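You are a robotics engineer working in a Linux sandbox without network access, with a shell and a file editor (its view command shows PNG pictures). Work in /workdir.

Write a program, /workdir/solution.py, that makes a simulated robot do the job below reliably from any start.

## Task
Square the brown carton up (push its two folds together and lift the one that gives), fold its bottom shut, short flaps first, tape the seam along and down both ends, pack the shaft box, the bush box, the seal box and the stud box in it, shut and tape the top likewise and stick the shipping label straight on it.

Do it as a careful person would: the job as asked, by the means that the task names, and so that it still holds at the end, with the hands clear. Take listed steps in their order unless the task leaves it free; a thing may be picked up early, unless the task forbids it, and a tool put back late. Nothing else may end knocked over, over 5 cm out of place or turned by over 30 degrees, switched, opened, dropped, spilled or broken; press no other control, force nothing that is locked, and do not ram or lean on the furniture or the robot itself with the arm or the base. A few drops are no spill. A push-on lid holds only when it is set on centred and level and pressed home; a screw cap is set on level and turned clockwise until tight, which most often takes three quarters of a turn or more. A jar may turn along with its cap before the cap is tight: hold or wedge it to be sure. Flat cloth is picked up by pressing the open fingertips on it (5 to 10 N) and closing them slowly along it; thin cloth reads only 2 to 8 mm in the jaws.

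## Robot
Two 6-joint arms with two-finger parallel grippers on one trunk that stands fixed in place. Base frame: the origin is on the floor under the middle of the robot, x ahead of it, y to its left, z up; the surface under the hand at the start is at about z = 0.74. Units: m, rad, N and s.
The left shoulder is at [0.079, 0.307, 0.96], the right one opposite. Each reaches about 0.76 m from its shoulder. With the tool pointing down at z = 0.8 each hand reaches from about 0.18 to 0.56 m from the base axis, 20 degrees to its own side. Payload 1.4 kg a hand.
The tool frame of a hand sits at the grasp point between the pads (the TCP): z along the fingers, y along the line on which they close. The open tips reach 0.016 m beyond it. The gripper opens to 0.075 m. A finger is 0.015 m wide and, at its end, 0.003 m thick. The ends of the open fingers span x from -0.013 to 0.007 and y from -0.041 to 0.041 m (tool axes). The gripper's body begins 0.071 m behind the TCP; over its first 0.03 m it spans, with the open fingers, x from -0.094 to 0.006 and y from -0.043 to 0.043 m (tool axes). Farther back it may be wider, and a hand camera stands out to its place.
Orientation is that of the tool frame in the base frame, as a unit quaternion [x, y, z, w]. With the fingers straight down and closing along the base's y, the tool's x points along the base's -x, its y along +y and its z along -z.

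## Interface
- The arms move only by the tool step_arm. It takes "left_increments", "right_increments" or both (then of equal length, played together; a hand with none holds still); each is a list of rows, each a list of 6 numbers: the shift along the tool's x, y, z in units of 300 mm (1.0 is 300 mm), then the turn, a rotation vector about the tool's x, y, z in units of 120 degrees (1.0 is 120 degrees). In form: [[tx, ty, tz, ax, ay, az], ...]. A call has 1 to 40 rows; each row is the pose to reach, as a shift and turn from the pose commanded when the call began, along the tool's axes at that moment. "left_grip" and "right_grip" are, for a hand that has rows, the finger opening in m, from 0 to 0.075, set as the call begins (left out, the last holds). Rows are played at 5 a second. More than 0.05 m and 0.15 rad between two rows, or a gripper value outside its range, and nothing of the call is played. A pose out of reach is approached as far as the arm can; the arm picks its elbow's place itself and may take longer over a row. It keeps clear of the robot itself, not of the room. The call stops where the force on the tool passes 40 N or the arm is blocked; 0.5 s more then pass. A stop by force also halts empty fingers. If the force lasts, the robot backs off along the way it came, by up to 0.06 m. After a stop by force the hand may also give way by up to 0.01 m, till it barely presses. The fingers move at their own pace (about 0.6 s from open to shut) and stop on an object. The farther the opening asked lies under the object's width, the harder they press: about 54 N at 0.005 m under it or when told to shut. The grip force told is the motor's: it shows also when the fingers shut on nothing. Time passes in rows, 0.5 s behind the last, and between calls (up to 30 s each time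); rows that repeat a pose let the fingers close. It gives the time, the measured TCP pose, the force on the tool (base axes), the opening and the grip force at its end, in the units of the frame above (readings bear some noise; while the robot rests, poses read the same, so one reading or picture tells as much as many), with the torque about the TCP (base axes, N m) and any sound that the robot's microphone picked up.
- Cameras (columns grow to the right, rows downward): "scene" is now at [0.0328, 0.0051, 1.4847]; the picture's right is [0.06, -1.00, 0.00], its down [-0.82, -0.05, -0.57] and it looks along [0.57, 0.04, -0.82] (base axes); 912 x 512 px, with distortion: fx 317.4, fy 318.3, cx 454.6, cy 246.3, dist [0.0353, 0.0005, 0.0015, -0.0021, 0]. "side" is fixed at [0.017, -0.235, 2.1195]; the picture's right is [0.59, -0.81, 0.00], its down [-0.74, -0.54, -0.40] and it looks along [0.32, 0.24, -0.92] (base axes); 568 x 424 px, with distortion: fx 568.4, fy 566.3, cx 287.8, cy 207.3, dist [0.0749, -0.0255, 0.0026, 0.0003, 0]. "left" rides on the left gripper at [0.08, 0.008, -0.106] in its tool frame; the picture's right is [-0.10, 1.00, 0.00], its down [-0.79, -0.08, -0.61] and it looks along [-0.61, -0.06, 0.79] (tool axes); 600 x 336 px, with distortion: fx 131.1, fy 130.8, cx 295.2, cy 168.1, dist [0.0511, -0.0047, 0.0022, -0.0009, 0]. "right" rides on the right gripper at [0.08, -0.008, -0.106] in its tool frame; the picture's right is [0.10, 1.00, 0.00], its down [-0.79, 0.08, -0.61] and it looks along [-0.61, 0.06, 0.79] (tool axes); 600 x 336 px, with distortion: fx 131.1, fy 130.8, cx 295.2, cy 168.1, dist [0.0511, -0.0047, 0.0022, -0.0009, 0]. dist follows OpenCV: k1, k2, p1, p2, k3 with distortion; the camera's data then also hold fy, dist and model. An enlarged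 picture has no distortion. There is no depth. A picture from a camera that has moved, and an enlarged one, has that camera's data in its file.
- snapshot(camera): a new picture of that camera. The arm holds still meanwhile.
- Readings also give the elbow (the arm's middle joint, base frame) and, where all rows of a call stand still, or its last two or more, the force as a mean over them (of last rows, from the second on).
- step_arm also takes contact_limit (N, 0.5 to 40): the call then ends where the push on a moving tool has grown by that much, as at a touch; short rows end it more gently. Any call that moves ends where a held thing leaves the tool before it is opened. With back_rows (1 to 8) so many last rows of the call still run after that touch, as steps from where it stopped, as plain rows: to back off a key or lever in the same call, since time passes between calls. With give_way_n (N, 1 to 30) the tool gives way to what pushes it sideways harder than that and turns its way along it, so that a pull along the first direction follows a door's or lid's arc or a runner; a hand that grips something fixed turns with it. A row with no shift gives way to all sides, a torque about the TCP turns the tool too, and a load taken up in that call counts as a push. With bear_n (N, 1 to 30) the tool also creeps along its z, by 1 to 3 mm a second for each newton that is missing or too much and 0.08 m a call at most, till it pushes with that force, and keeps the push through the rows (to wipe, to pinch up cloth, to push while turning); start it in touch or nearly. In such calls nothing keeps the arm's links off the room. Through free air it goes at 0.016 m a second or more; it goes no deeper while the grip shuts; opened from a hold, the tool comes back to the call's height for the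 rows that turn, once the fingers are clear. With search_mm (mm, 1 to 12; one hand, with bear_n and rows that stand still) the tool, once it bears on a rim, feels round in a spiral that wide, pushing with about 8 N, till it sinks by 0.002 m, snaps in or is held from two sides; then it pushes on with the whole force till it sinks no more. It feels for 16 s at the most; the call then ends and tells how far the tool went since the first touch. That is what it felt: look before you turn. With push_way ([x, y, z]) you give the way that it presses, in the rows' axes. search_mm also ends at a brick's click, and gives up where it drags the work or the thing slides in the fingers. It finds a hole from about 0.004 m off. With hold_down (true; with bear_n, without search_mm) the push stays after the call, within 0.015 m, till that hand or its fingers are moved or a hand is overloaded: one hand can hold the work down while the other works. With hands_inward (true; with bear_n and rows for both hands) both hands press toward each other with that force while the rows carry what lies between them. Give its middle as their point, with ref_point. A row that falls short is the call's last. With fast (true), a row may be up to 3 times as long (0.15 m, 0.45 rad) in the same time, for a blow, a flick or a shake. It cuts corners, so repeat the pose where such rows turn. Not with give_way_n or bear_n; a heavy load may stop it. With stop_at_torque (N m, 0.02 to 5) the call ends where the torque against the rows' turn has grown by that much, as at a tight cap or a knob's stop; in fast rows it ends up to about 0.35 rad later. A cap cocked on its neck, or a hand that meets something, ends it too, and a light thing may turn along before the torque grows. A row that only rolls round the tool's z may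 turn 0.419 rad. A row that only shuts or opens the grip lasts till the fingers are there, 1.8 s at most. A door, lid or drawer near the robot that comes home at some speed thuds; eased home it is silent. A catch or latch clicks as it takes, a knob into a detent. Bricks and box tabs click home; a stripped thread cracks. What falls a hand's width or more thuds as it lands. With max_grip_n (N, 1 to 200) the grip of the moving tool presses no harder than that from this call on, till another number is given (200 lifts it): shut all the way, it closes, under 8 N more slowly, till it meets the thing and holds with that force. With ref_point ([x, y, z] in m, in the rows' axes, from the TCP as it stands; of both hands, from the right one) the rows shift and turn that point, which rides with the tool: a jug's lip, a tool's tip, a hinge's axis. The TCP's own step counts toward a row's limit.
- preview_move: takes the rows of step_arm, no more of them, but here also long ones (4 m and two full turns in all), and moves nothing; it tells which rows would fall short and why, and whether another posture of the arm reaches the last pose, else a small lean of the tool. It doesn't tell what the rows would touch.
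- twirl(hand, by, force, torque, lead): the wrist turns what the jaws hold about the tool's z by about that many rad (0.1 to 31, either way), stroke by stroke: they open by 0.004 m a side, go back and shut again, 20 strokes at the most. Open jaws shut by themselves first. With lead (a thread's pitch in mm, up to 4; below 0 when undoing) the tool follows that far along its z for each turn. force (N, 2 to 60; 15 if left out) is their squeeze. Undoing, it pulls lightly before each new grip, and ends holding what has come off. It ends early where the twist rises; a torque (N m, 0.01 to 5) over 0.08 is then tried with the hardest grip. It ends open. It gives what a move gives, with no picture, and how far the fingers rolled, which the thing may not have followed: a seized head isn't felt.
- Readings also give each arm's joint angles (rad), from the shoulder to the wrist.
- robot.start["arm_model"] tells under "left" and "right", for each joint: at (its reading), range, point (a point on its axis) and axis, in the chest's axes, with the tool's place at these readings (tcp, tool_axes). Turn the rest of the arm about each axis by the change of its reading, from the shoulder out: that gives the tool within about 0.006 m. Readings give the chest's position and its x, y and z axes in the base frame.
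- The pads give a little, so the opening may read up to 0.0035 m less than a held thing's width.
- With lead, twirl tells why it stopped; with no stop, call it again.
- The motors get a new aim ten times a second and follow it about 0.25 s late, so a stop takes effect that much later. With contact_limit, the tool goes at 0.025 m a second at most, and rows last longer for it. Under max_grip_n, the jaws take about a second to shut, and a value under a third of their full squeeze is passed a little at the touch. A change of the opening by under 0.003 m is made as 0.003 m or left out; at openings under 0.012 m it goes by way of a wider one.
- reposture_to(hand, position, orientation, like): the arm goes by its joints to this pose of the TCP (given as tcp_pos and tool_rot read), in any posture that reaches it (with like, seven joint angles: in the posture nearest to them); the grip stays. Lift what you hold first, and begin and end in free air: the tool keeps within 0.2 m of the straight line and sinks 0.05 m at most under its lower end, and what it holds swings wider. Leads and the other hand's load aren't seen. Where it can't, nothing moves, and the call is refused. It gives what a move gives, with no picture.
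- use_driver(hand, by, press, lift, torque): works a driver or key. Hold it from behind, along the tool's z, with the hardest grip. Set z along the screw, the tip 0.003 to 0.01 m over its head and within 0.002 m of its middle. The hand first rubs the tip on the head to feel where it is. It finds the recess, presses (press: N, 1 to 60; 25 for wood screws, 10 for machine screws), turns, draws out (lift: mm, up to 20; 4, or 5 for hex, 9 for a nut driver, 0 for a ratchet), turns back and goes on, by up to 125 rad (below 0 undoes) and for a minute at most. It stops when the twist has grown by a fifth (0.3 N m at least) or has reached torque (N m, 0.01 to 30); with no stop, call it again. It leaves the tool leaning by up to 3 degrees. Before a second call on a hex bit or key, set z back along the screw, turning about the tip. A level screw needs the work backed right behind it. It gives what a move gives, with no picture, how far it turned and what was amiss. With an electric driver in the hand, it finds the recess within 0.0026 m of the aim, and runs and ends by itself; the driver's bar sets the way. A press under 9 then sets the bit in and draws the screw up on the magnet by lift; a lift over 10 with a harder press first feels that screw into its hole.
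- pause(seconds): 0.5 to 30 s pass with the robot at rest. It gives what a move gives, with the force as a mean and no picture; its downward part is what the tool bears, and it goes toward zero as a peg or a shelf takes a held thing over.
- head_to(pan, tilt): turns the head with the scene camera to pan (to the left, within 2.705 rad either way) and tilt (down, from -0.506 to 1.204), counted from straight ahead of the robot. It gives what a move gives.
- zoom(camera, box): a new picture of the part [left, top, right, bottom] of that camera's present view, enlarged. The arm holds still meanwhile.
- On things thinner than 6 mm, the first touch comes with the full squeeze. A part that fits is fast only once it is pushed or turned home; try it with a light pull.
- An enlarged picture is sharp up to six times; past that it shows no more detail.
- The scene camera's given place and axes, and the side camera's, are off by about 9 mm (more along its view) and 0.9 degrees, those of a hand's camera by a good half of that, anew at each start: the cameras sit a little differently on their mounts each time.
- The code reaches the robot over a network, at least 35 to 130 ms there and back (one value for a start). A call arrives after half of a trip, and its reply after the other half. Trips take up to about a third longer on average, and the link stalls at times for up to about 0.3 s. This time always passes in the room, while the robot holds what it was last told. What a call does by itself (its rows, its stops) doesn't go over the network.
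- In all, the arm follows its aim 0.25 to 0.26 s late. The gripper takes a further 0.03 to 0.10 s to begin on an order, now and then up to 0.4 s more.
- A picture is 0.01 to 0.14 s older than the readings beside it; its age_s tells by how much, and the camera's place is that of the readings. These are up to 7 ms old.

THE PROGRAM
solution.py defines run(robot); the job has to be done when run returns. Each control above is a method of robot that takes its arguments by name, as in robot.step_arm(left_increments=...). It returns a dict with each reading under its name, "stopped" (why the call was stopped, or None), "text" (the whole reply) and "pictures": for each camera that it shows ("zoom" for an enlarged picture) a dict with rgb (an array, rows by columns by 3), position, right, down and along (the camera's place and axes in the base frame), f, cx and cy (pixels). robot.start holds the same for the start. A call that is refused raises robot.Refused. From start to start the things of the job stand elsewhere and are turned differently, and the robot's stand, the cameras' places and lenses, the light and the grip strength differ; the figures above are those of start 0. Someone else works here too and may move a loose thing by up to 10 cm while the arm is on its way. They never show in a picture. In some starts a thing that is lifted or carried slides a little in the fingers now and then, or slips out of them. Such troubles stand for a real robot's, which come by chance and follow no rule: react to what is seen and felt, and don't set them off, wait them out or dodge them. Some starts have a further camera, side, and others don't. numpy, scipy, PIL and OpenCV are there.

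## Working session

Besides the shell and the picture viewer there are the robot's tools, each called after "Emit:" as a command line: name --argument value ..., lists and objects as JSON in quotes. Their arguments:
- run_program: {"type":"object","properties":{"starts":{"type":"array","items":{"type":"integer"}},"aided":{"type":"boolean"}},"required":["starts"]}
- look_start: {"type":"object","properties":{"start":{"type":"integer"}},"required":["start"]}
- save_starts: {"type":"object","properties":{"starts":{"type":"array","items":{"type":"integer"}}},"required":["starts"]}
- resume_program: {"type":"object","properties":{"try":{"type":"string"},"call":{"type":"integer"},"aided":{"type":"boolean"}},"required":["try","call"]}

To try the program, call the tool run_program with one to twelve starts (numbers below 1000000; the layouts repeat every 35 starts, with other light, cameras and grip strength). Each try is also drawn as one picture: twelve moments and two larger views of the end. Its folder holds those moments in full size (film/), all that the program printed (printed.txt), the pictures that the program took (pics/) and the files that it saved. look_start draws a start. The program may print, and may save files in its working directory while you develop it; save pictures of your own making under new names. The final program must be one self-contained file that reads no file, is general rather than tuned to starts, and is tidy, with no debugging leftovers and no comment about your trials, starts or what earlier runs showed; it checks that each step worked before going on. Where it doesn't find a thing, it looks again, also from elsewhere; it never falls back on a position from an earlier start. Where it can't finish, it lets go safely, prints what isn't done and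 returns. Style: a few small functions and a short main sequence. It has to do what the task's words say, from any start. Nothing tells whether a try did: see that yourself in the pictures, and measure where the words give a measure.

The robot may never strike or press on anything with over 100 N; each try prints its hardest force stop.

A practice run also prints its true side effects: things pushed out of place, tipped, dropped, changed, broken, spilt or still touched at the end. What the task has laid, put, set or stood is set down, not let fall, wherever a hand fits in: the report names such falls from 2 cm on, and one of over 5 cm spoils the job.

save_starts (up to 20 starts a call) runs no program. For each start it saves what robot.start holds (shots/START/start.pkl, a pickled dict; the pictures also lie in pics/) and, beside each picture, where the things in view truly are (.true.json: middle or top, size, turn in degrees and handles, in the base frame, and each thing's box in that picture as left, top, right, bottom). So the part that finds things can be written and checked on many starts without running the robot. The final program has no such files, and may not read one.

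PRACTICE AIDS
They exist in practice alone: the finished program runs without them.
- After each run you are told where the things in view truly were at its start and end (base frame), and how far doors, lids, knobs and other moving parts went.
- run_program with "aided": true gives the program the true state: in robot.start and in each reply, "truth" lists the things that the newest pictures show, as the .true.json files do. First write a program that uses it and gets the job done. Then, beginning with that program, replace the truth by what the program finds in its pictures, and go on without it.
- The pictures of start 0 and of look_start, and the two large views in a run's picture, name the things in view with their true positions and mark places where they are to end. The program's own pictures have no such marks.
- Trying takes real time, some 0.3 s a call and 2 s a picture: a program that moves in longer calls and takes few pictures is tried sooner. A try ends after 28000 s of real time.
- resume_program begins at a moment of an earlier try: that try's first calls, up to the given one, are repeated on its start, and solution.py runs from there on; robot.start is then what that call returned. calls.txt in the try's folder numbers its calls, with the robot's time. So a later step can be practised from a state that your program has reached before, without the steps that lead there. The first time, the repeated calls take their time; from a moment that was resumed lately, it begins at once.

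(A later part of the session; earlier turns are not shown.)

Emit:
run_program --starts '[145,149,151,152,153,159,162,164,165,167,169,170]' --aided true

```text
start 145: the program ran to its end; ended at 1414 s after 900 calls; force stops 0; side effects: none; picture: runs/087_start145/film.png
truly, at the start (base frame, m): brown carton middle [0.436, 0.133, 0.742], turned -77.0 degrees; shaft box middle [0.657, 0.217, 0.765], turned 71.0 degrees; brown carton inside top [0.393, 0.122, 0.828], turned -77.0 degrees; bush box middle [0.472, 0.366, 0.757], turned 55.0 degrees; seal box middle [0.587, 0.42, 0.753], turned -35.0 degrees; stud box middle [0.366, 0.35, 0.754], turned -140.0 degrees; shipping label middle [0.394, -0.433, 0.815], turned -63.0 degrees; brown carton back bottom flap middle [0.384, -0.054, 0.752], turned to 0.0 degrees (shut 90.0, open 0.0); brown carton front bottom flap middle [0.345, 0.111, 0.742], turned to 0.0 degrees (shut 90.0, open 0.0); brown carton left bottom flap middle [0.34, 0.146, 0.749], turned to 0.0 degrees (shut 90.0, open 0.0); brown carton back wall middle [0.475, -0.032, 0.752], turned to 178.0 degrees (shut 90.0, open 0.0); brown carton left wall middle [0.428, 0.167, 0.749], turned to 2.0 degrees (shut 90.0, open 0.0); brown carton left top flap middle [0.515, 0.188, 0.749], turned to 0.0 degrees (shut 90.0, open 0.0); brown carton back top flap middle [0.567, -0.011, 0.752], turned to 0.0 degrees (shut 90.0, open 0.0); brown carton front top flap middle [0.527, 0.155, 0.742], turned to 0.0 degrees (shut 90.0, open 0.0); red tape gun middle [0.56, -0.25, 0.769], turned 4.0 degrees
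truly, at the end (base frame, m): brown carton middle [0.489, 0.084, 0.792], turned -64.0 degrees; shaft box middle [0.48, 0.002, 0.773], turned -70.0 degrees; brown carton inside top [0.411, 0.046, 0.748], turned -64.0 degrees; bush box middle [0.419, -0.038, 0.764], turned -67.0 degrees; seal box middle [0.401, 0.059, 0.759], turned -48.0 degrees; stud box middle [0.348, 0.037, 0.762], turned 126.0 degrees; shipping label middle [0.369, 0.029, 0.845], turned 26.0 degrees; label feeder middle [0.418, -0.422, 0.777], turned -63.0 degrees
truly, parts that move: brown carton back bottom flap turns from 90 (shut) to 0 (open) degrees: 0 at the start, 0 to 90.4 on the way, 90 at the end; brown carton front bottom flap turns from 90 (shut) to 0 (open) degrees: 0 at the start, 0 to 90.4 on the way, 90 at the end; brown carton left bottom flap turns from 90 (shut) to 0 (open) degrees: 0 at the start, 0 to 151.5 on the way, 89.7 at the end; brown carton back wall turns from 90 (shut) to 0 (open) degrees: 178 at the start, 45 to 178 on the way, 90.1 at the end; brown carton left wall turns from 90 (shut) to 0 (open) degrees: 2 at the start, 2 to 135 on the way, 89.9 at the end; brown carton left top flap turns from 90 (shut) to 0 (open) degrees: 0 at the start, -7 to 133.3 on the way, 89.9 at the end; brown carton back top flap turns from 90 (shut) to 0 (open) degrees: 0 at the start, -2.8 to 90.3 on the way, 90.2 at the end; brown carton front top flap turns from 90 (shut) to 0 (open) degrees: 0 at the start, -5.5 to 90.3 on the way, 90.2 at the end

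start 149: the program ran to its end; ended at 1360 s after 837 calls; force stops 0; side effects: none; picture: runs/087_start149/film.png
truly, at the start (base frame, m): shaft box middle [0.573, 0.331, 0.765], turned -140.0 degrees; brown carton inside top [0.365, 0.095, 0.828], turned -90.0 degrees; bush box middle [0.603, 0.073, 0.757], turned 77.0 degrees; seal box middle [0.3, 0.406, 0.753], turned 66.0 degrees; stud box middle [0.365, 0.259, 0.754], turned -13.0 degrees; shipping label middle [0.365, -0.46, 0.815], turned -90.0 degrees; brown carton back bottom flap middle [0.316, -0.075, 0.752], turned to 0.0 degrees (shut 90.0, open 0.0); brown carton left bottom flap middle [0.32, 0.13, 0.749], turned to 0.0 degrees (shut 90.0, open 0.0); brown carton back wall middle [0.41, -0.075, 0.752], turned to 178.0 degrees (shut 90.0, open 0.0); brown carton left wall middle [0.41, 0.13, 0.749], turned to 2.0 degrees (shut 90.0, open 0.0); brown carton front bottom flap middle [0.316, 0.095, 0.742], turned to 0.0 degrees (shut 90.0, open 0.0); brown carton left top flap middle [0.5, 0.13, 0.749], turned to 0.0 degrees (shut 90.0, open 0.0); brown carton back top flap middle [0.504, -0.075, 0.752], turned to 0.0 degrees (shut 90.0, open 0.0); brown carton front top flap middle [0.504, 0.095, 0.742], turned to 0.0 degrees (shut 90.0, open 0.0); red tape gun middle [0.429, -0.301, 0.769], turned 2.0 degrees
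truly, at the end (base frame, m): brown carton middle [0.504, 0.118, 0.792], turned -14.0 degrees; shaft box middle [0.556, 0.061, 0.772], turned 161.0 degrees; brown carton inside top [0.483, 0.034, 0.748], turned -14.0 degrees; bush box middle [0.546, -0.015, 0.764], turned -13.0 degrees; seal box middle [0.452, 0.069, 0.76], turned -7.0 degrees; stud box middle [0.446, 0.007, 0.761], turned 166.0 degrees; shipping label middle [0.474, -0.01, 0.845], turned -103.0 degrees; label feeder middle [0.391, -0.46, 0.777], turned -90.0 degrees
truly, parts that move: brown carton back bottom flap turns from 90 (shut) to 0 (open) degrees: 0 at the start, -0.3 to 90.5 on the way, 90 at the end; brown carton left bottom flap turns from 90 (shut) to 0 (open) degrees: 0 at the start, 0 to 159.9 on the way, 89.7 at the end; brown carton back wall turns from 90 (shut) to 0 (open) degrees: 178 at the start, 45 to 178 on the way, 90.3 at the end; brown carton left wall turns from 90 (shut) to 0 (open) degrees: 2 at the start, 2 to 135 on the way, 89.7 at the end; brown carton front bottom flap turns from 90 (shut) to 0 (open) degrees: 0 at the start, -0.2 to 90.5 on the way, 90 at the end; brown carton left top flap turns from 90 (shut) to 0 (open) degrees: 0 at the start, -6.3 to 137.1 on the way, 89.9 at the end; brown carton back top flap turns from 90 (shut) to 0 (open) degrees: 0 at the start, -5.1 to 90.3 on the way, 90.2 at the end; brown carton front top flap turns from 90 (shut) to 0 (open) degrees: 0 at the start, -1.7 to 90.3 on the way, 90.1 at the end
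the bush box slipped from the fingers

start 151: the program ran to its end; ended at 1403 s after 872 calls; force stops 0; side effects: none; picture: runs/087_start151/film.png
truly, at the start (base frame, m): brown carton middle [0.363, 0.133, 0.742], turned -58.0 degrees; shaft box middle [0.6, 0.187, 0.765], turned 116.0 degrees; brown carton inside top [0.325, 0.109, 0.828], turned -58.0 degrees; bush box middle [0.647, 0.368, 0.757], turned 72.0 degrees; seal box middle [0.29, 0.354, 0.753], turned 21.0 degrees; stud box middle [0.392, 0.362, 0.754], turned -43.0 degrees; shipping label middle [0.335, -0.469, 0.815], turned -75.0 degrees; brown carton back bottom flap middle [0.374, -0.061, 0.752], turned to 0.0 degrees (shut 90.0, open 0.0); brown carton front bottom flap middle [0.284, 0.083, 0.742], turned to 0.0 degrees (shut 90.0, open 0.0); brown carton left bottom flap middle [0.268, 0.115, 0.749], turned to 0.0 degrees (shut 90.0, open 0.0); brown carton back wall middle [0.453, -0.011, 0.752], turned to 178.0 degrees (shut 90.0, open 0.0); brown carton left wall middle [0.345, 0.163, 0.749], turned to 2.0 degrees (shut 90.0, open 0.0); brown carton left top flap middle [0.421, 0.211, 0.749], turned to 0.0 degrees (shut 90.0, open 0.0); brown carton front top flap middle [0.443, 0.183, 0.742], turned to 0.0 degrees (shut 90.0, open 0.0); brown carton back top flap middle [0.533, 0.039, 0.752], turned to 0.0 degrees (shut 90.0, open 0.0); red tape gun middle [0.494, -0.277, 0.769], turned 5.0 degrees
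truly, at the end (base frame, m): brown carton middle [0.527, 0.053, 0.792], turned -83.0 degrees; shaft box middle [0.489, -0.019, 0.772], turned 92.0 degrees; brown carton inside top [0.441, 0.042, 0.748], turned -83.0 degrees; bush box middle [0.421, -0.042, 0.764], turned -83.0 degrees; seal box middle [0.437, 0.07, 0.759], turned -63.0 degrees; stud box middle [0.378, 0.06, 0.762], turned -69.0 degrees; shipping label middle [0.395, 0.034, 0.845], turned 6.0 degrees; label feeder middle [0.36, -0.463, 0.777], turned -75.0 degrees
truly, parts that move: brown carton back bottom flap turns from 90 (shut) to 0 (open) degrees: 0 at the start, 0 to 90.4 on the way, 90 at the end; brown carton front bottom flap turns from 90 (shut) to 0 (open) degrees: 0 at the start, 0 to 90.4 on the way, 90 at the end; brown carton left bottom flap turns from 90 (shut) to 0 (open) degrees: 0 at the start, 0 to 154.2 on the way, 89.7 at the end; brown carton back wall turns from 90 (shut) to 0 (open) degrees: 178 at the start, 45 to 178 on the way, 90.2 at the end; brown carton left wall turns from 90 (shut) to 0 (open) degrees: 2 at the start, 2 to 135 on the way, 89.8 at the end; brown carton left top flap turns from 90 (shut) to 0 (open) degrees: 0 at the start, -5.9 to 133.5 on the way, 89.9 at the end; brown carton front top flap turns from 90 (shut) to 0 (open) degrees: 0 at the start, -3.5 to 90.3 on the way, 90.1 at the end; brown carton back top flap turns from 90 (shut) to 0 (open) degrees: 0 at the start, -2 to 90.3 on the way, 90.1 at the end

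start 152: the program ran to its end; ended at 314 s after 198 calls; force stops 0; side effects: none; picture: runs/087_start152/film.png
truly, at the start (base frame, m): shaft box middle [0.474, 0.52, 0.765], turned -86.0 degrees; brown carton inside top [0.267, 0.209, 0.828], turned -80.0 degrees; bush box middle [0.369, 0.443, 0.757], turned 36.0 degrees; seal box middle [0.507, 0.32, 0.753], turned 73.0 degrees; stud box middle [0.241, 0.467, 0.754], turned -80.0 degrees; shipping label middle [0.262, -0.372, 0.815], turned -124.0 degrees; brown carton back bottom flap middle [0.249, 0.033, 0.752], turned to 0.0 degrees (shut 90.0, open 0.0); brown carton left wall middle [0.305, 0.251, 0.749], turned to 2.0 degrees (shut 90.0, open 0.0); brown carton back wall middle [0.342, 0.05, 0.752], turned to 178.0 degrees (shut 90.0, open 0.0); brown carton left bottom flap middle [0.217, 0.235, 0.749], turned to 0.0 degrees (shut 90.0, open 0.0); brown carton front bottom flap middle [0.219, 0.2, 0.742], turned to 0.0 degrees (shut 90.0, open 0.0); brown carton left top flap middle [0.393, 0.267, 0.749], turned to 0.0 degrees (shut 90.0, open 0.0); brown carton front top flap middle [0.404, 0.234, 0.742], turned to 0.0 degrees (shut 90.0, open 0.0); brown carton back top flap middle [0.434, 0.066, 0.752], turned to 0.0 degrees (shut 90.0, open 0.0); red tape gun middle [0.474, -0.167, 0.769], turned -9.0 degrees; spares carton leaflet middle [0.675, 0.208, 0.873], turned -83.0 degrees
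truly, at the end (base frame, m): brown carton middle [0.419, 0.085, 0.742], turned -85.0 degrees; shaft box middle [0.503, 0.538, 0.765], turned -176.0 degrees; bush box middle [0.247, 0.349, 0.757], turned -86.0 degrees; seal box middle [0.374, 0.541, 0.753], turned -27.0 degrees; stud box middle [0.241, 0.467, 0.754], turned -80.0 degrees; shipping label middle [0.262, -0.372, 0.815], turned -124.0 degrees; red tape gun middle [0.375, -0.577, 0.769], turned 73.0 degrees; label feeder middle [0.283, -0.387, 0.777], turned -124.0 degrees
truly, parts that move: brown carton back bottom flap turns from 90 (shut) to 0 (open) degrees: 0 at the start, 0 to 0 on the way, 0 at the end; brown carton left wall turns from 90 (shut) to 0 (open) degrees: 2 at the start, 2 to 132.3 on the way, 87.9 at the end; brown carton back wall turns from 90 (shut) to 0 (open) degrees: 178 at the start, 47.7 to 178 on the way, 92.1 at the end; brown carton left bottom flap turns from 90 (shut) to 0 (open) degrees: 0 at the start, 0 to 0 on the way, 0 at the end; brown carton front bottom flap turns from 90 (shut) to 0 (open) degrees: 0 at the start, 0 to 0 on the way, 0 at the end; brown carton left top flap turns from 90 (shut) to 0 (open) degrees: 0 at the start, 0 to 0 on the way, 0 at the end; brown carton front top flap turns from 90 (shut) to 0 (open) degrees: 0 at the start, 0 to 0 on the way, 0 at the end; brown carton back top flap turns from 90 (shut) to 0 (open) degrees: 0 at the start, 0 to 0.4 on the way, 0.4 at the end
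Once more: a place is out of reach.
Once more: a place is out of reach.

start 153: the program ran to its end; ended at 1436 s after 866 calls; force stops 0; side effects: sp gun is still touched; picture: runs/087_start153/film.png
truly, at the start (base frame, m): shaft box middle [0.656, 0.513, 0.765], turned 125.0 degrees; brown carton inside top [0.462, 0.208, 0.828], turned -101.0 degrees; bush box middle [0.523, 0.437, 0.757], turned 7.0 degrees; seal box middle [0.404, 0.417, 0.753], turned 19.0 degrees; stud box middle [0.49, 0.528, 0.754], turned 126.0 degrees; shipping label middle [0.556, -0.361, 0.815], turned -67.0 degrees; brown carton back bottom flap middle [0.38, 0.051, 0.752], turned to 0.0 degrees (shut 90.0, open 0.0); brown carton right bottom flap middle [0.376, 0.016, 0.745], turned to -0.0 degrees (shut 90.0, open 0.0); brown carton back wall middle [0.472, 0.033, 0.752], turned to 178.0 degrees (shut 90.0, open 0.0); brown carton front bottom flap middle [0.413, 0.218, 0.742], turned to 0.0 degrees (shut 90.0, open 0.0); brown carton left bottom flap middle [0.424, 0.251, 0.749], turned to 0.0 degrees (shut 90.0, open 0.0); brown carton back top flap middle [0.564, 0.014, 0.752], turned to 0.0 degrees (shut 90.0, open 0.0); brown carton left wall middle [0.512, 0.234, 0.749], turned to 2.0 degrees (shut 90.0, open 0.0); brown carton front top flap middle [0.597, 0.181, 0.742], turned to 0.0 degrees (shut 90.0, open 0.0); brown carton left top flap middle [0.6, 0.216, 0.749], turned to 0.0 degrees (shut 90.0, open 0.0); red tape gun middle [0.589, -0.171, 0.769], turned -4.0 degrees
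truly, at the end (base frame, m): brown carton middle [0.536, 0.127, 0.792], turned -25.0 degrees; shaft box middle [0.58, 0.054, 0.773], turned 152.0 degrees; brown carton inside top [0.499, 0.049, 0.748], turned -25.0 degrees; bush box middle [0.563, -0.013, 0.764], turned -22.0 degrees; seal box middle [0.496, 0.056, 0.758], turned -15.0 degrees; stud box middle [0.478, 0.005, 0.76], turned 157.0 degrees; shipping label middle [0.556, -0.361, 0.815], turned -67.0 degrees; red tape gun middle [0.356, 0.12, 0.94], turned -24.0 degrees; brown carton left top flap middle [0.431, 0.082, 0.839], turned to 90.5 degrees (shut 90.0, open 0.0); brown carton left wall middle [0.391, 0.099, 0.792], turned to 87.8 degrees (shut 90.0, open 0.0); brown carton front top flap middle [0.517, 0.088, 0.843], turned to 90.3 degrees (shut 90.0, open 0.0); brown carton back top flap middle [0.486, 0.007, 0.843], turned to 90.2 degrees (shut 90.0, open 0.0); brown carton left bottom flap middle [0.431, 0.082, 0.745], turned to 89.7 degrees (shut 90.0, open 0.0); brown carton back wall middle [0.468, -0.032, 0.792], turned to 92.2 degrees (shut 90.0, open 0.0); brown carton front bottom flap middle [0.517, 0.088, 0.742], turned to 90.0 degrees (shut 90.0, open 0.0); brown carton right top flap middle [0.572, 0.013, 0.839], turned to 90.0 degrees (shut 90.0, open 0.0)
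truly, parts that move: brown carton back bottom flap turns from 90 (shut) to 0 (open) degrees: 0 at the start, 0 to 90.4 on the way, 90 at the end; brown carton right bottom flap turns from 90 (shut) to 0 (open) degrees: -0 at the start, -0 to 154.1 on the way, 89.7 at the end; brown carton back wall turns from 90 (shut) to 0 (open) degrees: 178 at the start, 45 to 178 on the way, 92.2 at the end; brown carton front bottom flap turns from 90 (shut) to 0 (open) degrees: 0 at the start, 0 to 90.4 on the way, 90 at the end; brown carton left bottom flap turns from 90 (shut) to 0 (open) degrees: 0 at the start, 0 to 151.8 on the way, 89.7 at the end; brown carton back top flap turns from 90 (shut) to 0 (open) degrees: 0 at the start, -1.5 to 90.3 on the way, 90.2 at the end; brown carton left wall turns from 90 (shut) to 0 (open) degrees: 2 at the start, 2 to 135 on the way, 87.8 at the end; brown carton front top flap turns from 90 (shut) to 0 (open) degrees: 0 at the start, -6.4 to 90.3 on the way, 90.3 at the end

start 159: the program ran to its end; ended at 1293 s after 808 calls; force stops 0; side effects: none; picture: runs/087_start159/film.png
truly, at the start (base frame, m): brown carton middle [0.409, 0.086, 0.742], turned -83.0 degrees; shaft box middle [0.605, 0.214, 0.765], turned 2.0 degrees; brown carton inside top [0.364, 0.08, 0.828], turned -83.0 degrees; bush box middle [0.577, 0.379, 0.757], turned -39.0 degrees; seal box middle [0.347, 0.277, 0.753], turned -97.0 degrees; stud box middle [0.424, 0.415, 0.754], turned -112.0 degrees; shipping label middle [0.495, -0.45, 0.815], turned -90.0 degrees; red tape gun middle [0.41, -0.273, 0.769], turned -10.0 degrees; brown carton left bottom flap middle [0.315, 0.109, 0.749], turned to 0.0 degrees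 (shut 90.0, open 0.0); brown carton left wall middle [0.404, 0.12, 0.749], turned to 2.0 degrees (shut 90.0, open 0.0); label feeder middle [0.521, -0.45, 0.777], turned -90.0 degrees; brown carton front bottom flap middle [0.315, 0.074, 0.742], turned to 0.0 degrees (shut 90.0, open 0.0); brown carton left top flap middle [0.493, 0.132, 0.749], turned to 0.0 degrees (shut 90.0, open 0.0); brown carton front top flap middle [0.502, 0.097, 0.742], turned to 0.0 degrees (shut 90.0, open 0.0); brown carton right bottom flap middle [0.345, -0.129, 0.745], turned to -0.0 degrees (shut 90.0, open 0.0); brown carton back bottom flap middle [0.336, -0.095, 0.752], turned to 0.0 degrees (shut 90.0, open 0.0)
truly, at the end (base frame, m): brown carton middle [0.491, 0.089, 0.792], turned -64.0 degrees; shaft box middle [0.475, 0.01, 0.772], turned -75.0 degrees; brown carton inside top [0.414, 0.05, 0.748], turned -64.0 degrees; bush box middle [0.411, -0.025, 0.764], turned -66.0 degrees; seal box middle [0.421, 0.085, 0.759], turned 121.0 degrees; stud box middle [0.359, 0.071, 0.761], turned 116.0 degrees; shipping label middle [0.373, 0.029, 0.845], turned 26.0 degrees; label feeder middle [0.521, -0.45, 0.777], turned -90.0 degrees
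truly, parts that move: brown carton left bottom flap turns from 90 (shut) to 0 (open) degrees: 0 at the start, 0 to 162 on the way, 89.7 at the end; brown carton left wall turns from 90 (shut) to 0 (open) degrees: 2 at the start, 2 to 135 on the way, 89.5 at the end; brown carton front bottom flap turns from 90 (shut) to 0 (open) degrees: 0 at the start, -0.5 to 90.5 on the way, 90 at the end; brown carton left top flap turns from 90 (shut) to 0 (open) degrees: 0 at the start, -9.4 to 137.3 on the way, 90 at the end; brown carton front top flap turns from 90 (shut) to 0 (open) degrees: 0 at the start, -3 to 90.3 on the way, 90.2 at the end; brown carton right bottom flap turns from 90 (shut) to 0 (open) degrees: -0 at the start, -0 to 156.8 on the way, 89.7 at the end; brown carton back bottom flap turns from 90 (shut) to 0 (open) degrees: 0 at the start, -0.8 to 90.4 on the way, 90 at the end; brown carton back wall turns from 90 (shut) to 0 (open) degrees: 178 at the start, 45 to 178 on the way, 90.5 at the end

start 162: the program ran to its end; ended at 605 s after 394 calls; force stops 0; side effects: none; picture: runs/087_start162/film.png
truly, at the start (base frame, m): shaft box middle [0.412, 0.265, 0.765], turned -9.0 degrees; brown carton inside top [0.365, 0.095, 0.828], turned -90.0 degrees; bush box middle [0.634, 0.266, 0.757], turned 50.0 degrees; seal box middle [0.383, 0.4, 0.753], turned 90.0 degrees; stud box middle [0.264, 0.348, 0.754], turned -89.0 degrees; shipping label middle [0.365, -0.46, 0.815], turned -90.0 degrees; brown carton back bottom flap middle [0.316, -0.075, 0.752], turned to 0.0 degrees (shut 90.0, open 0.0); brown carton back wall middle [0.41, -0.075, 0.752], turned to 178.0 degrees (shut 90.0, open 0.0); brown carton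 left bottom flap middle [0.32, 0.13, 0.749], turned to 0.0 degrees (shut 90.0, open 0.0); brown carton front bottom flap middle [0.316, 0.095, 0.742], turned to 0.0 degrees (shut 90.0, open 0.0); brown carton left wall middle [0.41, 0.13, 0.749], turned to 2.0 degrees (shut 90.0, open 0.0); brown carton back top flap middle [0.504, -0.075, 0.752], turned to 0.0 degrees (shut 90.0, open 0.0); brown carton left top flap middle [0.5, 0.13, 0.749], turned to 0.0 degrees (shut 90.0, open 0.0); brown carton front top flap middle [0.504, 0.095, 0.742], turned to 0.0 degrees (shut 90.0, open 0.0); red tape gun middle [0.429, -0.301, 0.769], turned 2.0 degrees
truly, at the end (base frame, m): brown carton middle [0.587, -0.412, 0.742], turned -10.0 degrees; shaft box middle [0.598, 0.366, 0.765], turned -28.0 degrees; brown carton inside top [0.579, -0.456, 0.828], turned -10.0 degrees; bush box middle [0.634, 0.266, 0.757], turned 50.0 degrees; seal box middle [0.313, 0.438, 0.753], turned 2.0 degrees; stud box middle [0.264, 0.348, 0.754], turned -89.0 degrees; shipping label middle [0.365, -0.46, 0.815], turned -90.0 degrees; red tape gun middle [0.387, -0.595, 0.769], turned -172.0 degrees; label feeder middle [0.391, -0.46, 0.777], turned -90.0 degrees; brown carton left wall middle [0.47, -0.393, 0.829], turned to 87.7 degrees (shut 90.0, open 0.0); brown carton left bottom flap middle [0.505, -0.441, 0.827], turned to 97.2 degrees (shut 90.0, open 0.0); brown carton back bottom flap middle [0.58, -0.489, 0.881], turned to 52.4 degrees (shut 90.0, open 0.0)
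truly, parts that move: brown carton back bottom flap turns from 90 (shut) to 0 (open) degrees: 0 at the start, -3.8 to 90.5 on the way, 52.4 at the end; brown carton back wall turns from 90 (shut) to 0 (open) degrees: 178 at the start, 45 to 178 on the way, 92.3 at the end; brown carton left bottom flap turns from 90 (shut) to 0 (open) degrees: 0 at the start, 0 to 162.9 on the way, 97.2 at the end; brown carton front bottom flap turns from 90 (shut) to 0 (open) degrees: 0 at the start, 0 to 90.5 on the way, 10.6 at the end; brown carton left wall turns from 90 (shut) to 0 (open) degrees: 2 at the start, 2 to 135 on the way, 87.7 at the end; brown carton back top flap turns from 90 (shut) to 0 (open) degrees: 0 at the start, -10.4 to 11.7 on the way, 1.1 at the end; brown carton left top flap turns from 90 (shut) to 0 (open) degrees: 0 at the start, 0 to 1.2 on the way, 1.2 at the end; brown carton front top flap turns from 90 (shut) to 0 (open) degrees: 0 at the start, 0 to 3.3 on the way, 1 at the end
Once more: the carton is not to be seen as it should be.
Once more: a place is out of reach.

start 164: the program ran to its end; ended at 1031 s after 651 calls; force stops 0; side effects: none; picture: runs/087_start164/film.png
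truly, at the start (base frame, m): brown carton middle [0.36, 0.145, 0.742], turned -90.0 degrees; shaft box middle [0.559, 0.278, 0.765], turned 6.0 degrees; brown carton inside top [0.315, 0.145, 0.828], turned -90.0 degrees; bush box middle [0.427, 0.412, 0.757], turned -168.0 degrees; seal box middle [0.391, 0.337, 0.753], turned -13.0 degrees; stud box middle [0.198, 0.256, 0.754], turned 95.0 degrees; shipping label middle [0.315, -0.41, 0.815], turned -90.0 degrees; brown carton back bottom flap middle [0.266, -0.025, 0.752], turned to 0.0 degrees (shut 90.0, open 0.0); brown carton back wall middle [0.36, -0.025, 0.752], turned to 178.0 degrees (shut 90.0, open 0.0); brown carton front bottom flap middle [0.266, 0.145, 0.742], turned to 0.0 degrees (shut 90.0, open 0.0); brown carton left bottom flap middle [0.27, 0.18, 0.749], turned to 0.0 degrees (shut 90.0, open 0.0); brown carton left wall middle [0.36, 0.18, 0.749], turned to 2.0 degrees (shut 90.0, open 0.0); brown carton back top flap middle [0.454, -0.025, 0.752], turned to 0.0 degrees (shut 90.0, open 0.0); brown carton front top flap middle [0.454, 0.145, 0.742], turned to 0.0 degrees (shut 90.0, open 0.0); brown carton left top flap middle [0.45, 0.18, 0.749], turned to 0.0 degrees (shut 90.0, open 0.0); red tape gun middle [0.379, -0.251, 0.769], turned 2.0 degrees
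truly, at the end (base frame, m): brown carton middle [0.374, -0.185, 0.876], turned -29.0 degrees; shaft box middle [0.594, 0.324, 0.765], turned -29.0 degrees; brown carton inside top [0.416, -0.109, 0.921], turned -29.0 degrees; bush box middle [0.522, 0.479, 0.757], turned 91.0 degrees; seal box middle [0.273, 0.456, 0.753], turned 0.0 degrees; stud box middle [0.198, 0.256, 0.754], turned 95.0 degrees; shipping label middle [0.315, -0.41, 0.815], turned -90.0 degrees; red tape gun middle [0.335, -0.596, 0.769], turned -167.0 degrees; label feeder middle [0.341, -0.41, 0.777], turned -90.0 degrees
truly, parts that move: brown carton back bottom flap turns from 90 (shut) to 0 (open) degrees: 0 at the start, 0 to 90.4 on the way, 90.4 at the end; brown carton back wall turns from 90 (shut) to 0 (open) degrees: 178 at the start, 45 to 178 on the way, 91.8 at the end; brown carton front bottom flap turns from 90 (shut) to 0 (open) degrees: 0 at the start, 0 to 89.9 on the way, 89.8 at the end; brown carton left bottom flap turns from 90 (shut) to 0 (open) degrees: 0 at the start, 0 to 151.8 on the way, 92.4 at the end; brown carton left wall turns from 90 (shut) to 0 (open) degrees: 2 at the start, 2 to 135 on the way, 88.2 at the end; brown carton back top flap turns from 90 (shut) to 0 (open) degrees: 0 at the start, -0.5 to 3 on the way, -0.2 at the end; brown carton front top flap turns from 90 (shut) to 0 (open) degrees: 0 at the start, 0 to 4 on the way, 0.4 at the end; brown carton left top flap turns from 90 (shut) to 0 (open) degrees: 0 at the start, 0 to 2.8 on the way, 0.9 at the end
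Once more: the roller missed the carton.
Once more: the roller missed the carton.

start 165: the program ran to its end; ended at 1212 s after 707 calls; force stops 0; side effects: none; picture: runs/087_start165/film.png
truly, at the start (base frame, m): brown carton middle [0.394, 0.114, 0.742], turned -89.0 degrees; shaft box middle [0.53, 0.379, 0.765], turned 103.0 degrees; brown carton inside top [0.35, 0.113, 0.828], turned -89.0 degrees; bush box middle [0.416, 0.335, 0.757], turned 81.0 degrees; seal box middle [0.228, 0.384, 0.753], turned -143.0 degrees; stud box middle [0.369, 0.455, 0.754], turned -50.0 degrees; shipping label middle [0.344, -0.486, 0.815], turned -102.0 degrees; brown carton back bottom flap middle [0.304, -0.058, 0.752], turned to 0.0 degrees (shut 90.0, open 0.0); brown carton back wall middle [0.398, -0.056, 0.752], turned to 178.0 degrees (shut 90.0, open 0.0); brown carton front bottom flap middle [0.3, 0.111, 0.742], turned to 0.0 degrees (shut 90.0, open 0.0); brown carton left bottom flap middle [0.304, 0.147, 0.749], turned to 0.0 degrees (shut 90.0, open 0.0); brown carton left wall middle [0.393, 0.149, 0.749], turned to 2.0 degrees (shut 90.0, open 0.0); brown carton back top flap middle [0.492, -0.054, 0.752], turned to 0.0 degrees (shut 90.0, open 0.0); brown carton front top flap middle [0.488, 0.116, 0.742], turned to 0.0 degrees (shut 90.0, open 0.0); brown carton left top flap middle [0.483, 0.151, 0.749], turned to 0.0 degrees (shut 90.0, open 0.0); red tape gun middle [0.444, -0.252, 0.769], turned 19.0 degrees
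truly, at the end (base frame, m): brown carton middle [0.367, -0.154, 0.876], turned -40.0 degrees; shaft box middle [0.575, 0.418, 0.765], turned 86.0 degrees; brown carton inside top [0.422, -0.087, 0.921], turned -40.0 degrees; bush box middle [0.596, 0.301, 0.757], turned -3.0 degrees; seal box middle [0.228, 0.384, 0.753], turned -143.0 degrees; stud box middle [0.327, 0.449, 0.754], turned -64.0 degrees; shipping label middle [0.344, -0.486, 0.815], turned -102.0 degrees; red tape gun middle [0.351, -0.611, 0.769], turned 167.0 degrees; label feeder middle [0.369, -0.491, 0.777], turned -102.0 degrees
truly, parts that move: brown carton back bottom flap turns from 90 (shut) to 0 (open) degrees: 0 at the start, -1.8 to 90.6 on the way, 53.4 at the end; brown carton back wall turns from 90 (shut) to 0 (open) degrees: 178 at the start, 45 to 178 on the way, 92.3 at the end; brown carton front bottom flap turns from 90 (shut) to 0 (open) degrees: 0 at the start, -2.6 to 15.7 on the way, 2.9 at the end; brown carton left bottom flap turns from 90 (shut) to 0 (open) degrees: 0 at the start, 0 to 158.5 on the way, 96.4 at the end; brown carton left wall turns from 90 (shut) to 0 (open) degrees: 2 at the start, 2 to 135 on the way, 87.7 at the end; brown carton back top flap turns from 90 (shut) to 0 (open) degrees: 0 at the start, -1.2 to 17.5 on the way, 6.6 at the end; brown carton front top flap turns from 90 (shut) to 0 (open) degrees: 0 at the start, -3.7 to 6.4 on the way, 1.1 at the end; brown carton left top flap turns from 90 (shut) to 0 (open) degrees: 0 at the start, 0 to 2.5 on the way, 0.1 at the end
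Once more: the long flaps would not stay down.
Once more: the long flaps would not stay down.

start 167: the program ran to its end; ended at 823 s after 504 calls; force stops 0; side effects: none; picture: runs/087_start167/film.png
truly, at the start (base frame, m): shaft box middle [0.393, 0.534, 0.765], turned 113.0 degrees; brown carton inside top [0.45, 0.185, 0.828], turned -100.0 degrees; bush box middle [0.55, 0.394, 0.757], turned 161.0 degrees; seal box middle [0.676, 0.43, 0.753], turned 67.0 degrees; stud box middle [0.338, 0.366, 0.754], turned -103.0 degrees; shipping label middle [0.448, -0.386, 0.815], turned -121.0 degrees; brown carton back bottom flap middle [0.373, 0.026, 0.752], turned to 0.0 degrees (shut 90.0, open 0.0); brown carton left bottom flap middle [0.411, 0.227, 0.749], turned to 0.0 degrees (shut 90.0, open 0.0); brown carton front bottom flap middle [0.401, 0.193, 0.742], turned to 0.0 degrees (shut 90.0, open 0.0); brown carton back wall middle [0.466, 0.01, 0.752], turned to 178.0 degrees (shut 90.0, open 0.0); brown carton left wall middle [0.499, 0.213, 0.749], turned to 2.0 degrees (shut 90.0, open 0.0); brown carton back top flap middle [0.558, -0.005, 0.752], turned to 0.0 degrees (shut 90.0, open 0.0); red tape gun middle [0.504, -0.187, 0.769], turned -4.0 degrees; brown carton left top flap middle [0.588, 0.198, 0.749], turned to 0.0 degrees (shut 90.0, open 0.0); brown carton front top flap middle [0.586, 0.162, 0.742], turned to 0.0 degrees (shut 90.0, open 0.0)
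truly, at the end (base frame, m): brown carton middle [0.242, 0.365, 0.876], turned -51.0 degrees; shaft box middle [0.399, 0.605, 0.765], turned -180.0 degrees; brown carton inside top [0.309, 0.42, 0.921], turned -51.0 degrees; bush box middle [0.551, 0.395, 0.757], turned 160.0 degrees; seal box middle [0.676, 0.43, 0.753], turned 67.0 degrees; stud box middle [0.497, 0.503, 0.754], turned 121.0 degrees; shipping label middle [0.448, -0.386, 0.815], turned -121.0 degrees; brown carton left wall middle [0.234, 0.512, 0.876], turned to 87.9 degrees (shut 90.0, open 0.0); brown carton left bottom flap middle [0.26, 0.478, 0.919], turned to 95.0 degrees (shut 90.0, open 0.0); brown carton left top flap middle [0.235, 0.511, 0.787], turned to 1.1 degrees (shut 90.0, open 0.0); brown carton back bottom flap middle [0.353, 0.448, 0.953], turned to 53.5 degrees (shut 90.0, open 0.0); brown carton front bottom flap middle [0.269, 0.387, 0.953], turned to 53.5 degrees (shut 90.0, open 0.0); brown carton back wall middle [0.38, 0.47, 0.876], turned to 92.1 degrees (shut 90.0, open 0.0); red tape gun middle [0.409, -0.498, 0.769], turned 141.0 degrees; brown carton back top flap middle [0.38, 0.47, 0.783], turned to 0.6 degrees (shut 90.0, open 0.0); brown carton right bottom flap middle [0.362, 0.357, 0.917], turned to 98.1 degrees (shut 90.0, open 0.0)
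truly, parts that move: brown carton back bottom flap turns from 90 (shut) to 0 (open) degrees: 0 at the start, 0 to 90.6 on the way, 53.5 at the end; brown carton left bottom flap turns from 90 (shut) to 0 (open) degrees: 0 at the start, 0 to 156.8 on the way, 95 at the end; brown carton front bottom flap turns from 90 (shut) to 0 (open) degrees: 0 at the start, 0 to 90.5 on the way, 53.5 at the end; brown carton back wall turns from 90 (shut) to 0 (open) degrees: 178 at the start, 45 to 178 on the way, 92.1 at the end; brown carton left wall turns from 90 (shut) to 0 (open) degrees: 2 at the start, 2 to 135 on the way, 87.9 at the end; brown carton back top flap turns from 90 (shut) to 0 (open) degrees: 0 at the start, -0.2 to 3.4 on the way, 0.6 at the end; brown carton left top flap turns from 90 (shut) to 0 (open) degrees: 0 at the start, 0 to 2.7 on the way, 1.1 at the end; brown carton front top flap turns from 90 (shut) to 0 (open) degrees: 0 at the start, -0.7 to 14.1 on the way, 3.4 at the end
Once more: an arm was stopped on its way.
Once more: the roller missed the carton.

start 169: the program ran to its end; ended at 1233 s after 769 calls; force stops 0; side effects: none; picture: runs/087_start169/film.png
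truly, at the start (base frame, m): shaft box middle [0.576, 0.411, 0.765], turned 103.0 degrees; brown carton inside top [0.478, 0.095, 0.828], turned -87.0 degrees; bush box middle [0.566, 0.298, 0.757], turned -175.0 degrees; seal box middle [0.444, 0.366, 0.753], turned 78.0 degrees; stud box middle [0.329, 0.347, 0.754], turned 72.0 degrees; shipping label middle [0.395, -0.511, 0.815], turned -58.0 degrees; brown carton back bottom flap middle [0.437, -0.077, 0.752], turned to 0.0 degrees (shut 90.0, open 0.0); brown carton front bottom flap middle [0.429, 0.092, 0.742], turned to 0.0 degrees (shut 90.0, open 0.0); brown carton left bottom flap middle [0.431, 0.128, 0.749], turned to 0.0 degrees (shut 90.0, open 0.0); brown carton back wall middle [0.531, -0.073, 0.752], turned to 178.0 degrees (shut 90.0, open 0.0); red tape gun middle [0.447, -0.27, 0.769], turned 5.0 degrees; brown carton left wall middle [0.521, 0.132, 0.749], turned to 2.0 degrees (shut 90.0, open 0.0); brown carton back top flap middle [0.624, -0.068, 0.752], turned to 0.0 degrees (shut 90.0, open 0.0)
truly, at the end (base frame, m): brown carton middle [0.558, 0.135, 0.792], turned -24.0 degrees; shaft box middle [0.582, 0.076, 0.773], turned 158.0 degrees; brown carton inside top [0.523, 0.056, 0.748], turned -24.0 degrees; bush box middle [0.568, -0.002, 0.764], turned 153.0 degrees; seal box middle [0.491, 0.123, 0.76], turned 157.0 degrees; stud box middle [0.447, 0.061, 0.761], turned -28.0 degrees; shipping label middle [0.395, -0.511, 0.815], turned -58.0 degrees; label feeder middle [0.417, -0.498, 0.777], turned -58.0 degrees
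truly, parts that move: brown carton back bottom flap turns from 90 (shut) to 0 (open) degrees: 0 at the start, 0 to 90.5 on the way, 90 at the end; brown carton front bottom flap turns from 90 (shut) to 0 (open) degrees: 0 at the start, 0 to 90.5 on the way, 90 at the end; brown carton left bottom flap turns from 90 (shut) to 0 (open) degrees: 0 at the start, 0 to 160.7 on the way, 89.7 at the end; brown carton back wall turns from 90 (shut) to 0 (open) degrees: 178 at the start, 45 to 178 on the way, 90.3 at the end; brown carton left wall turns from 90 (shut) to 0 (open) degrees: 2 at the start, 2 to 135 on the way, 89.7 at the end; brown carton back top flap turns from 90 (shut) to 0 (open) degrees: 0 at the start, -2.9 to 90.3 on the way, 90.1 at the end; brown carton right bottom flap turns from 90 (shut) to 0 (open) degrees: -0 at the start, -0 to 163.3 on the way, 89.7 at the end; brown carton front top flap turns from 90 (shut) to 0 (open) degrees: 0 at the start, -3.5 to 90.3 on the way, 90.2 at the end
the gun slipped from the fingers
Once more: a place is out of reach.
Once more: a place is out of reach.

start 170: the program ran to its end; ended at 688 s after 420 calls; force stops 0; side effects: none; picture: runs/087_start170/film.png
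truly, at the start (base frame, m): shaft box middle [0.654, 0.459, 0.765], turned -24.0 degrees; brown carton inside top [0.384, 0.193, 0.828], turned -86.0 degrees; bush box middle [0.478, 0.417, 0.757], turned 154.0 degrees; seal box middle [0.654, 0.271, 0.753], turned 64.0 degrees; stud box middle [0.383, 0.38, 0.754], turned -67.0 degrees; shipping label middle [0.457, -0.391, 0.815], turned -94.0 degrees; brown carton back bottom flap middle [0.346, 0.021, 0.752], turned to 0.0 degrees (shut 90.0, open 0.0); brown carton back wall middle [0.44, 0.027, 0.752], turned to 178.0 degrees (shut 90.0, open 0.0); brown carton front bottom flap middle [0.335, 0.19, 0.742], turned to 0.0 degrees (shut 90.0, open 0.0); brown carton left bottom flap middle [0.336, 0.225, 0.749], turned to 0.0 degrees (shut 90.0, open 0.0); brown carton back top flap middle [0.533, 0.033, 0.752], turned to 0.0 degrees (shut 90.0, open 0.0); brown carton left wall middle [0.426, 0.231, 0.749], turned to 2.0 degrees (shut 90.0, open 0.0); red tape gun middle [0.519, -0.171, 0.769], turned -11.0 degrees; brown carton front top flap middle [0.522, 0.203, 0.742], turned to 0.0 degrees (shut 90.0, open 0.0); brown carton left top flap middle [0.516, 0.237, 0.749], turned to 0.0 degrees (shut 90.0, open 0.0)
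truly, at the end (base frame, m): brown carton middle [0.57, -0.143, 0.876], turned 1.0 degrees; shaft box middle [0.654, 0.459, 0.765], turned -24.0 degrees; brown carton inside top [0.568, -0.057, 0.921], turned 1.0 degrees; bush box middle [0.551, 0.428, 0.757], turned 151.0 degrees; seal box middle [0.59, 0.306, 0.753], turned 64.0 degrees; stud box middle [0.399, 0.556, 0.754], turned -29.0 degrees; shipping label middle [0.457, -0.391, 0.815], turned -94.0 degrees; red tape gun middle [0.413, -0.526, 0.769], turned 134.0 degrees; label feeder middle [0.483, -0.392, 0.777], turned -94.0 degrees
truly, parts that move: brown carton back bottom flap turns from 90 (shut) to 0 (open) degrees: 0 at the start, -0.7 to 90.5 on the way, 90.4 at the end; brown carton back wall turns from 90 (shut) to 0 (open) degrees: 178 at the start, 45.2 to 178 on the way, 88.6 at the end; brown carton front bottom flap turns from 90 (shut) to 0 (open) degrees: 0 at the start, 0 to 90.6 on the way, 90.3 at the end; brown carton left bottom flap turns from 90 (shut) to 0 (open) degrees: 0 at the start, 0 to 154.3 on the way, 94.3 at the end; brown carton back top flap turns from 90 (shut) to 0 (open) degrees: 0 at the start, -0.2 to 10.1 on the way, 1.2 at the end; brown carton left wall turns from 90 (shut) to 0 (open) degrees: 2 at the start, 2 to 134.8 on the way, 91.4 at the end; brown carton front top flap turns from 90 (shut) to 0 (open) degrees: 0 at the start, -1.5 to 3.5 on the way, 1.3 at the end; brown carton left top flap turns from 90 (shut) to 0 (open) degrees: 0 at the start, 0 to 2.5 on the way, 1.2 at the end
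Once more: the tape did not stay on all the way.
Once more: a place is out of reach.
```

```bash
cd /workdir; ls runs | tail -15; for s in 145 149 151 152 153 159 162 164 165 167 169 170; do echo "=== $s"; ls runs/087_start$s | tr '\n' ' '; echo; done
```

```text
084_start93
085_start0
086_start1
087_start145
087_start149
087_start151
087_start152
087_start153
087_start159
087_start162
087_start164
087_start165
087_start167
087_start169
087_start170
=== 145
calls.txt cases.pk film film.png o.txt pics printed.txt solution.py steps.pk t.txt 
=== 149
calls.txt cases.pk film film.png o.txt pics printed.txt solution.py steps.pk t.txt 
=== 151
calls.txt cases.pk film film.png o.txt pics printed.txt solution.py steps.pk t.txt 
=== 152
calls.txt cases.pk fail3.png film film.png o.txt pics printed.txt retry193.png retry195.png solution.py steps.pk t.txt 
=== 153
calls.txt cases.pk film film.png o.txt pics printed.txt solution.py steps.pk t.txt 
=== 159
calls.txt cases.pk film film.png o.txt pics printed.txt solution.py steps.pk t.txt 
=== 162
calls.txt cases.pk fail7.png film film.png o.txt pics printed.txt retry354.png retry367.png solution.py steps.pk t.txt 
=== 164
calls.txt cases.pk fail7.png film film.png o.txt pics printed.txt retry473.png retry557.png solution.py steps.pk t.txt 
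=== 165
calls.txt cases.pk fail6.png film film.png o.txt pics printed.txt retry384.png retry520.png solution.py steps.pk t.txt 
=== 167
calls.txt cases.pk fail7.png film film.png o.txt pics printed.txt retry322.png retry421.png solution.py steps.pk t.txt 
=== 169
calls.txt cases.pk fail15.png film film.png o.txt pics printed.txt retry764.png retry766.png solution.py steps.pk t.txt 
=== 170
calls.txt cases.pk fail7.png film film.png o.txt pics printed.txt retry357.png retry379.png solution.py steps.pk t.txt 
```

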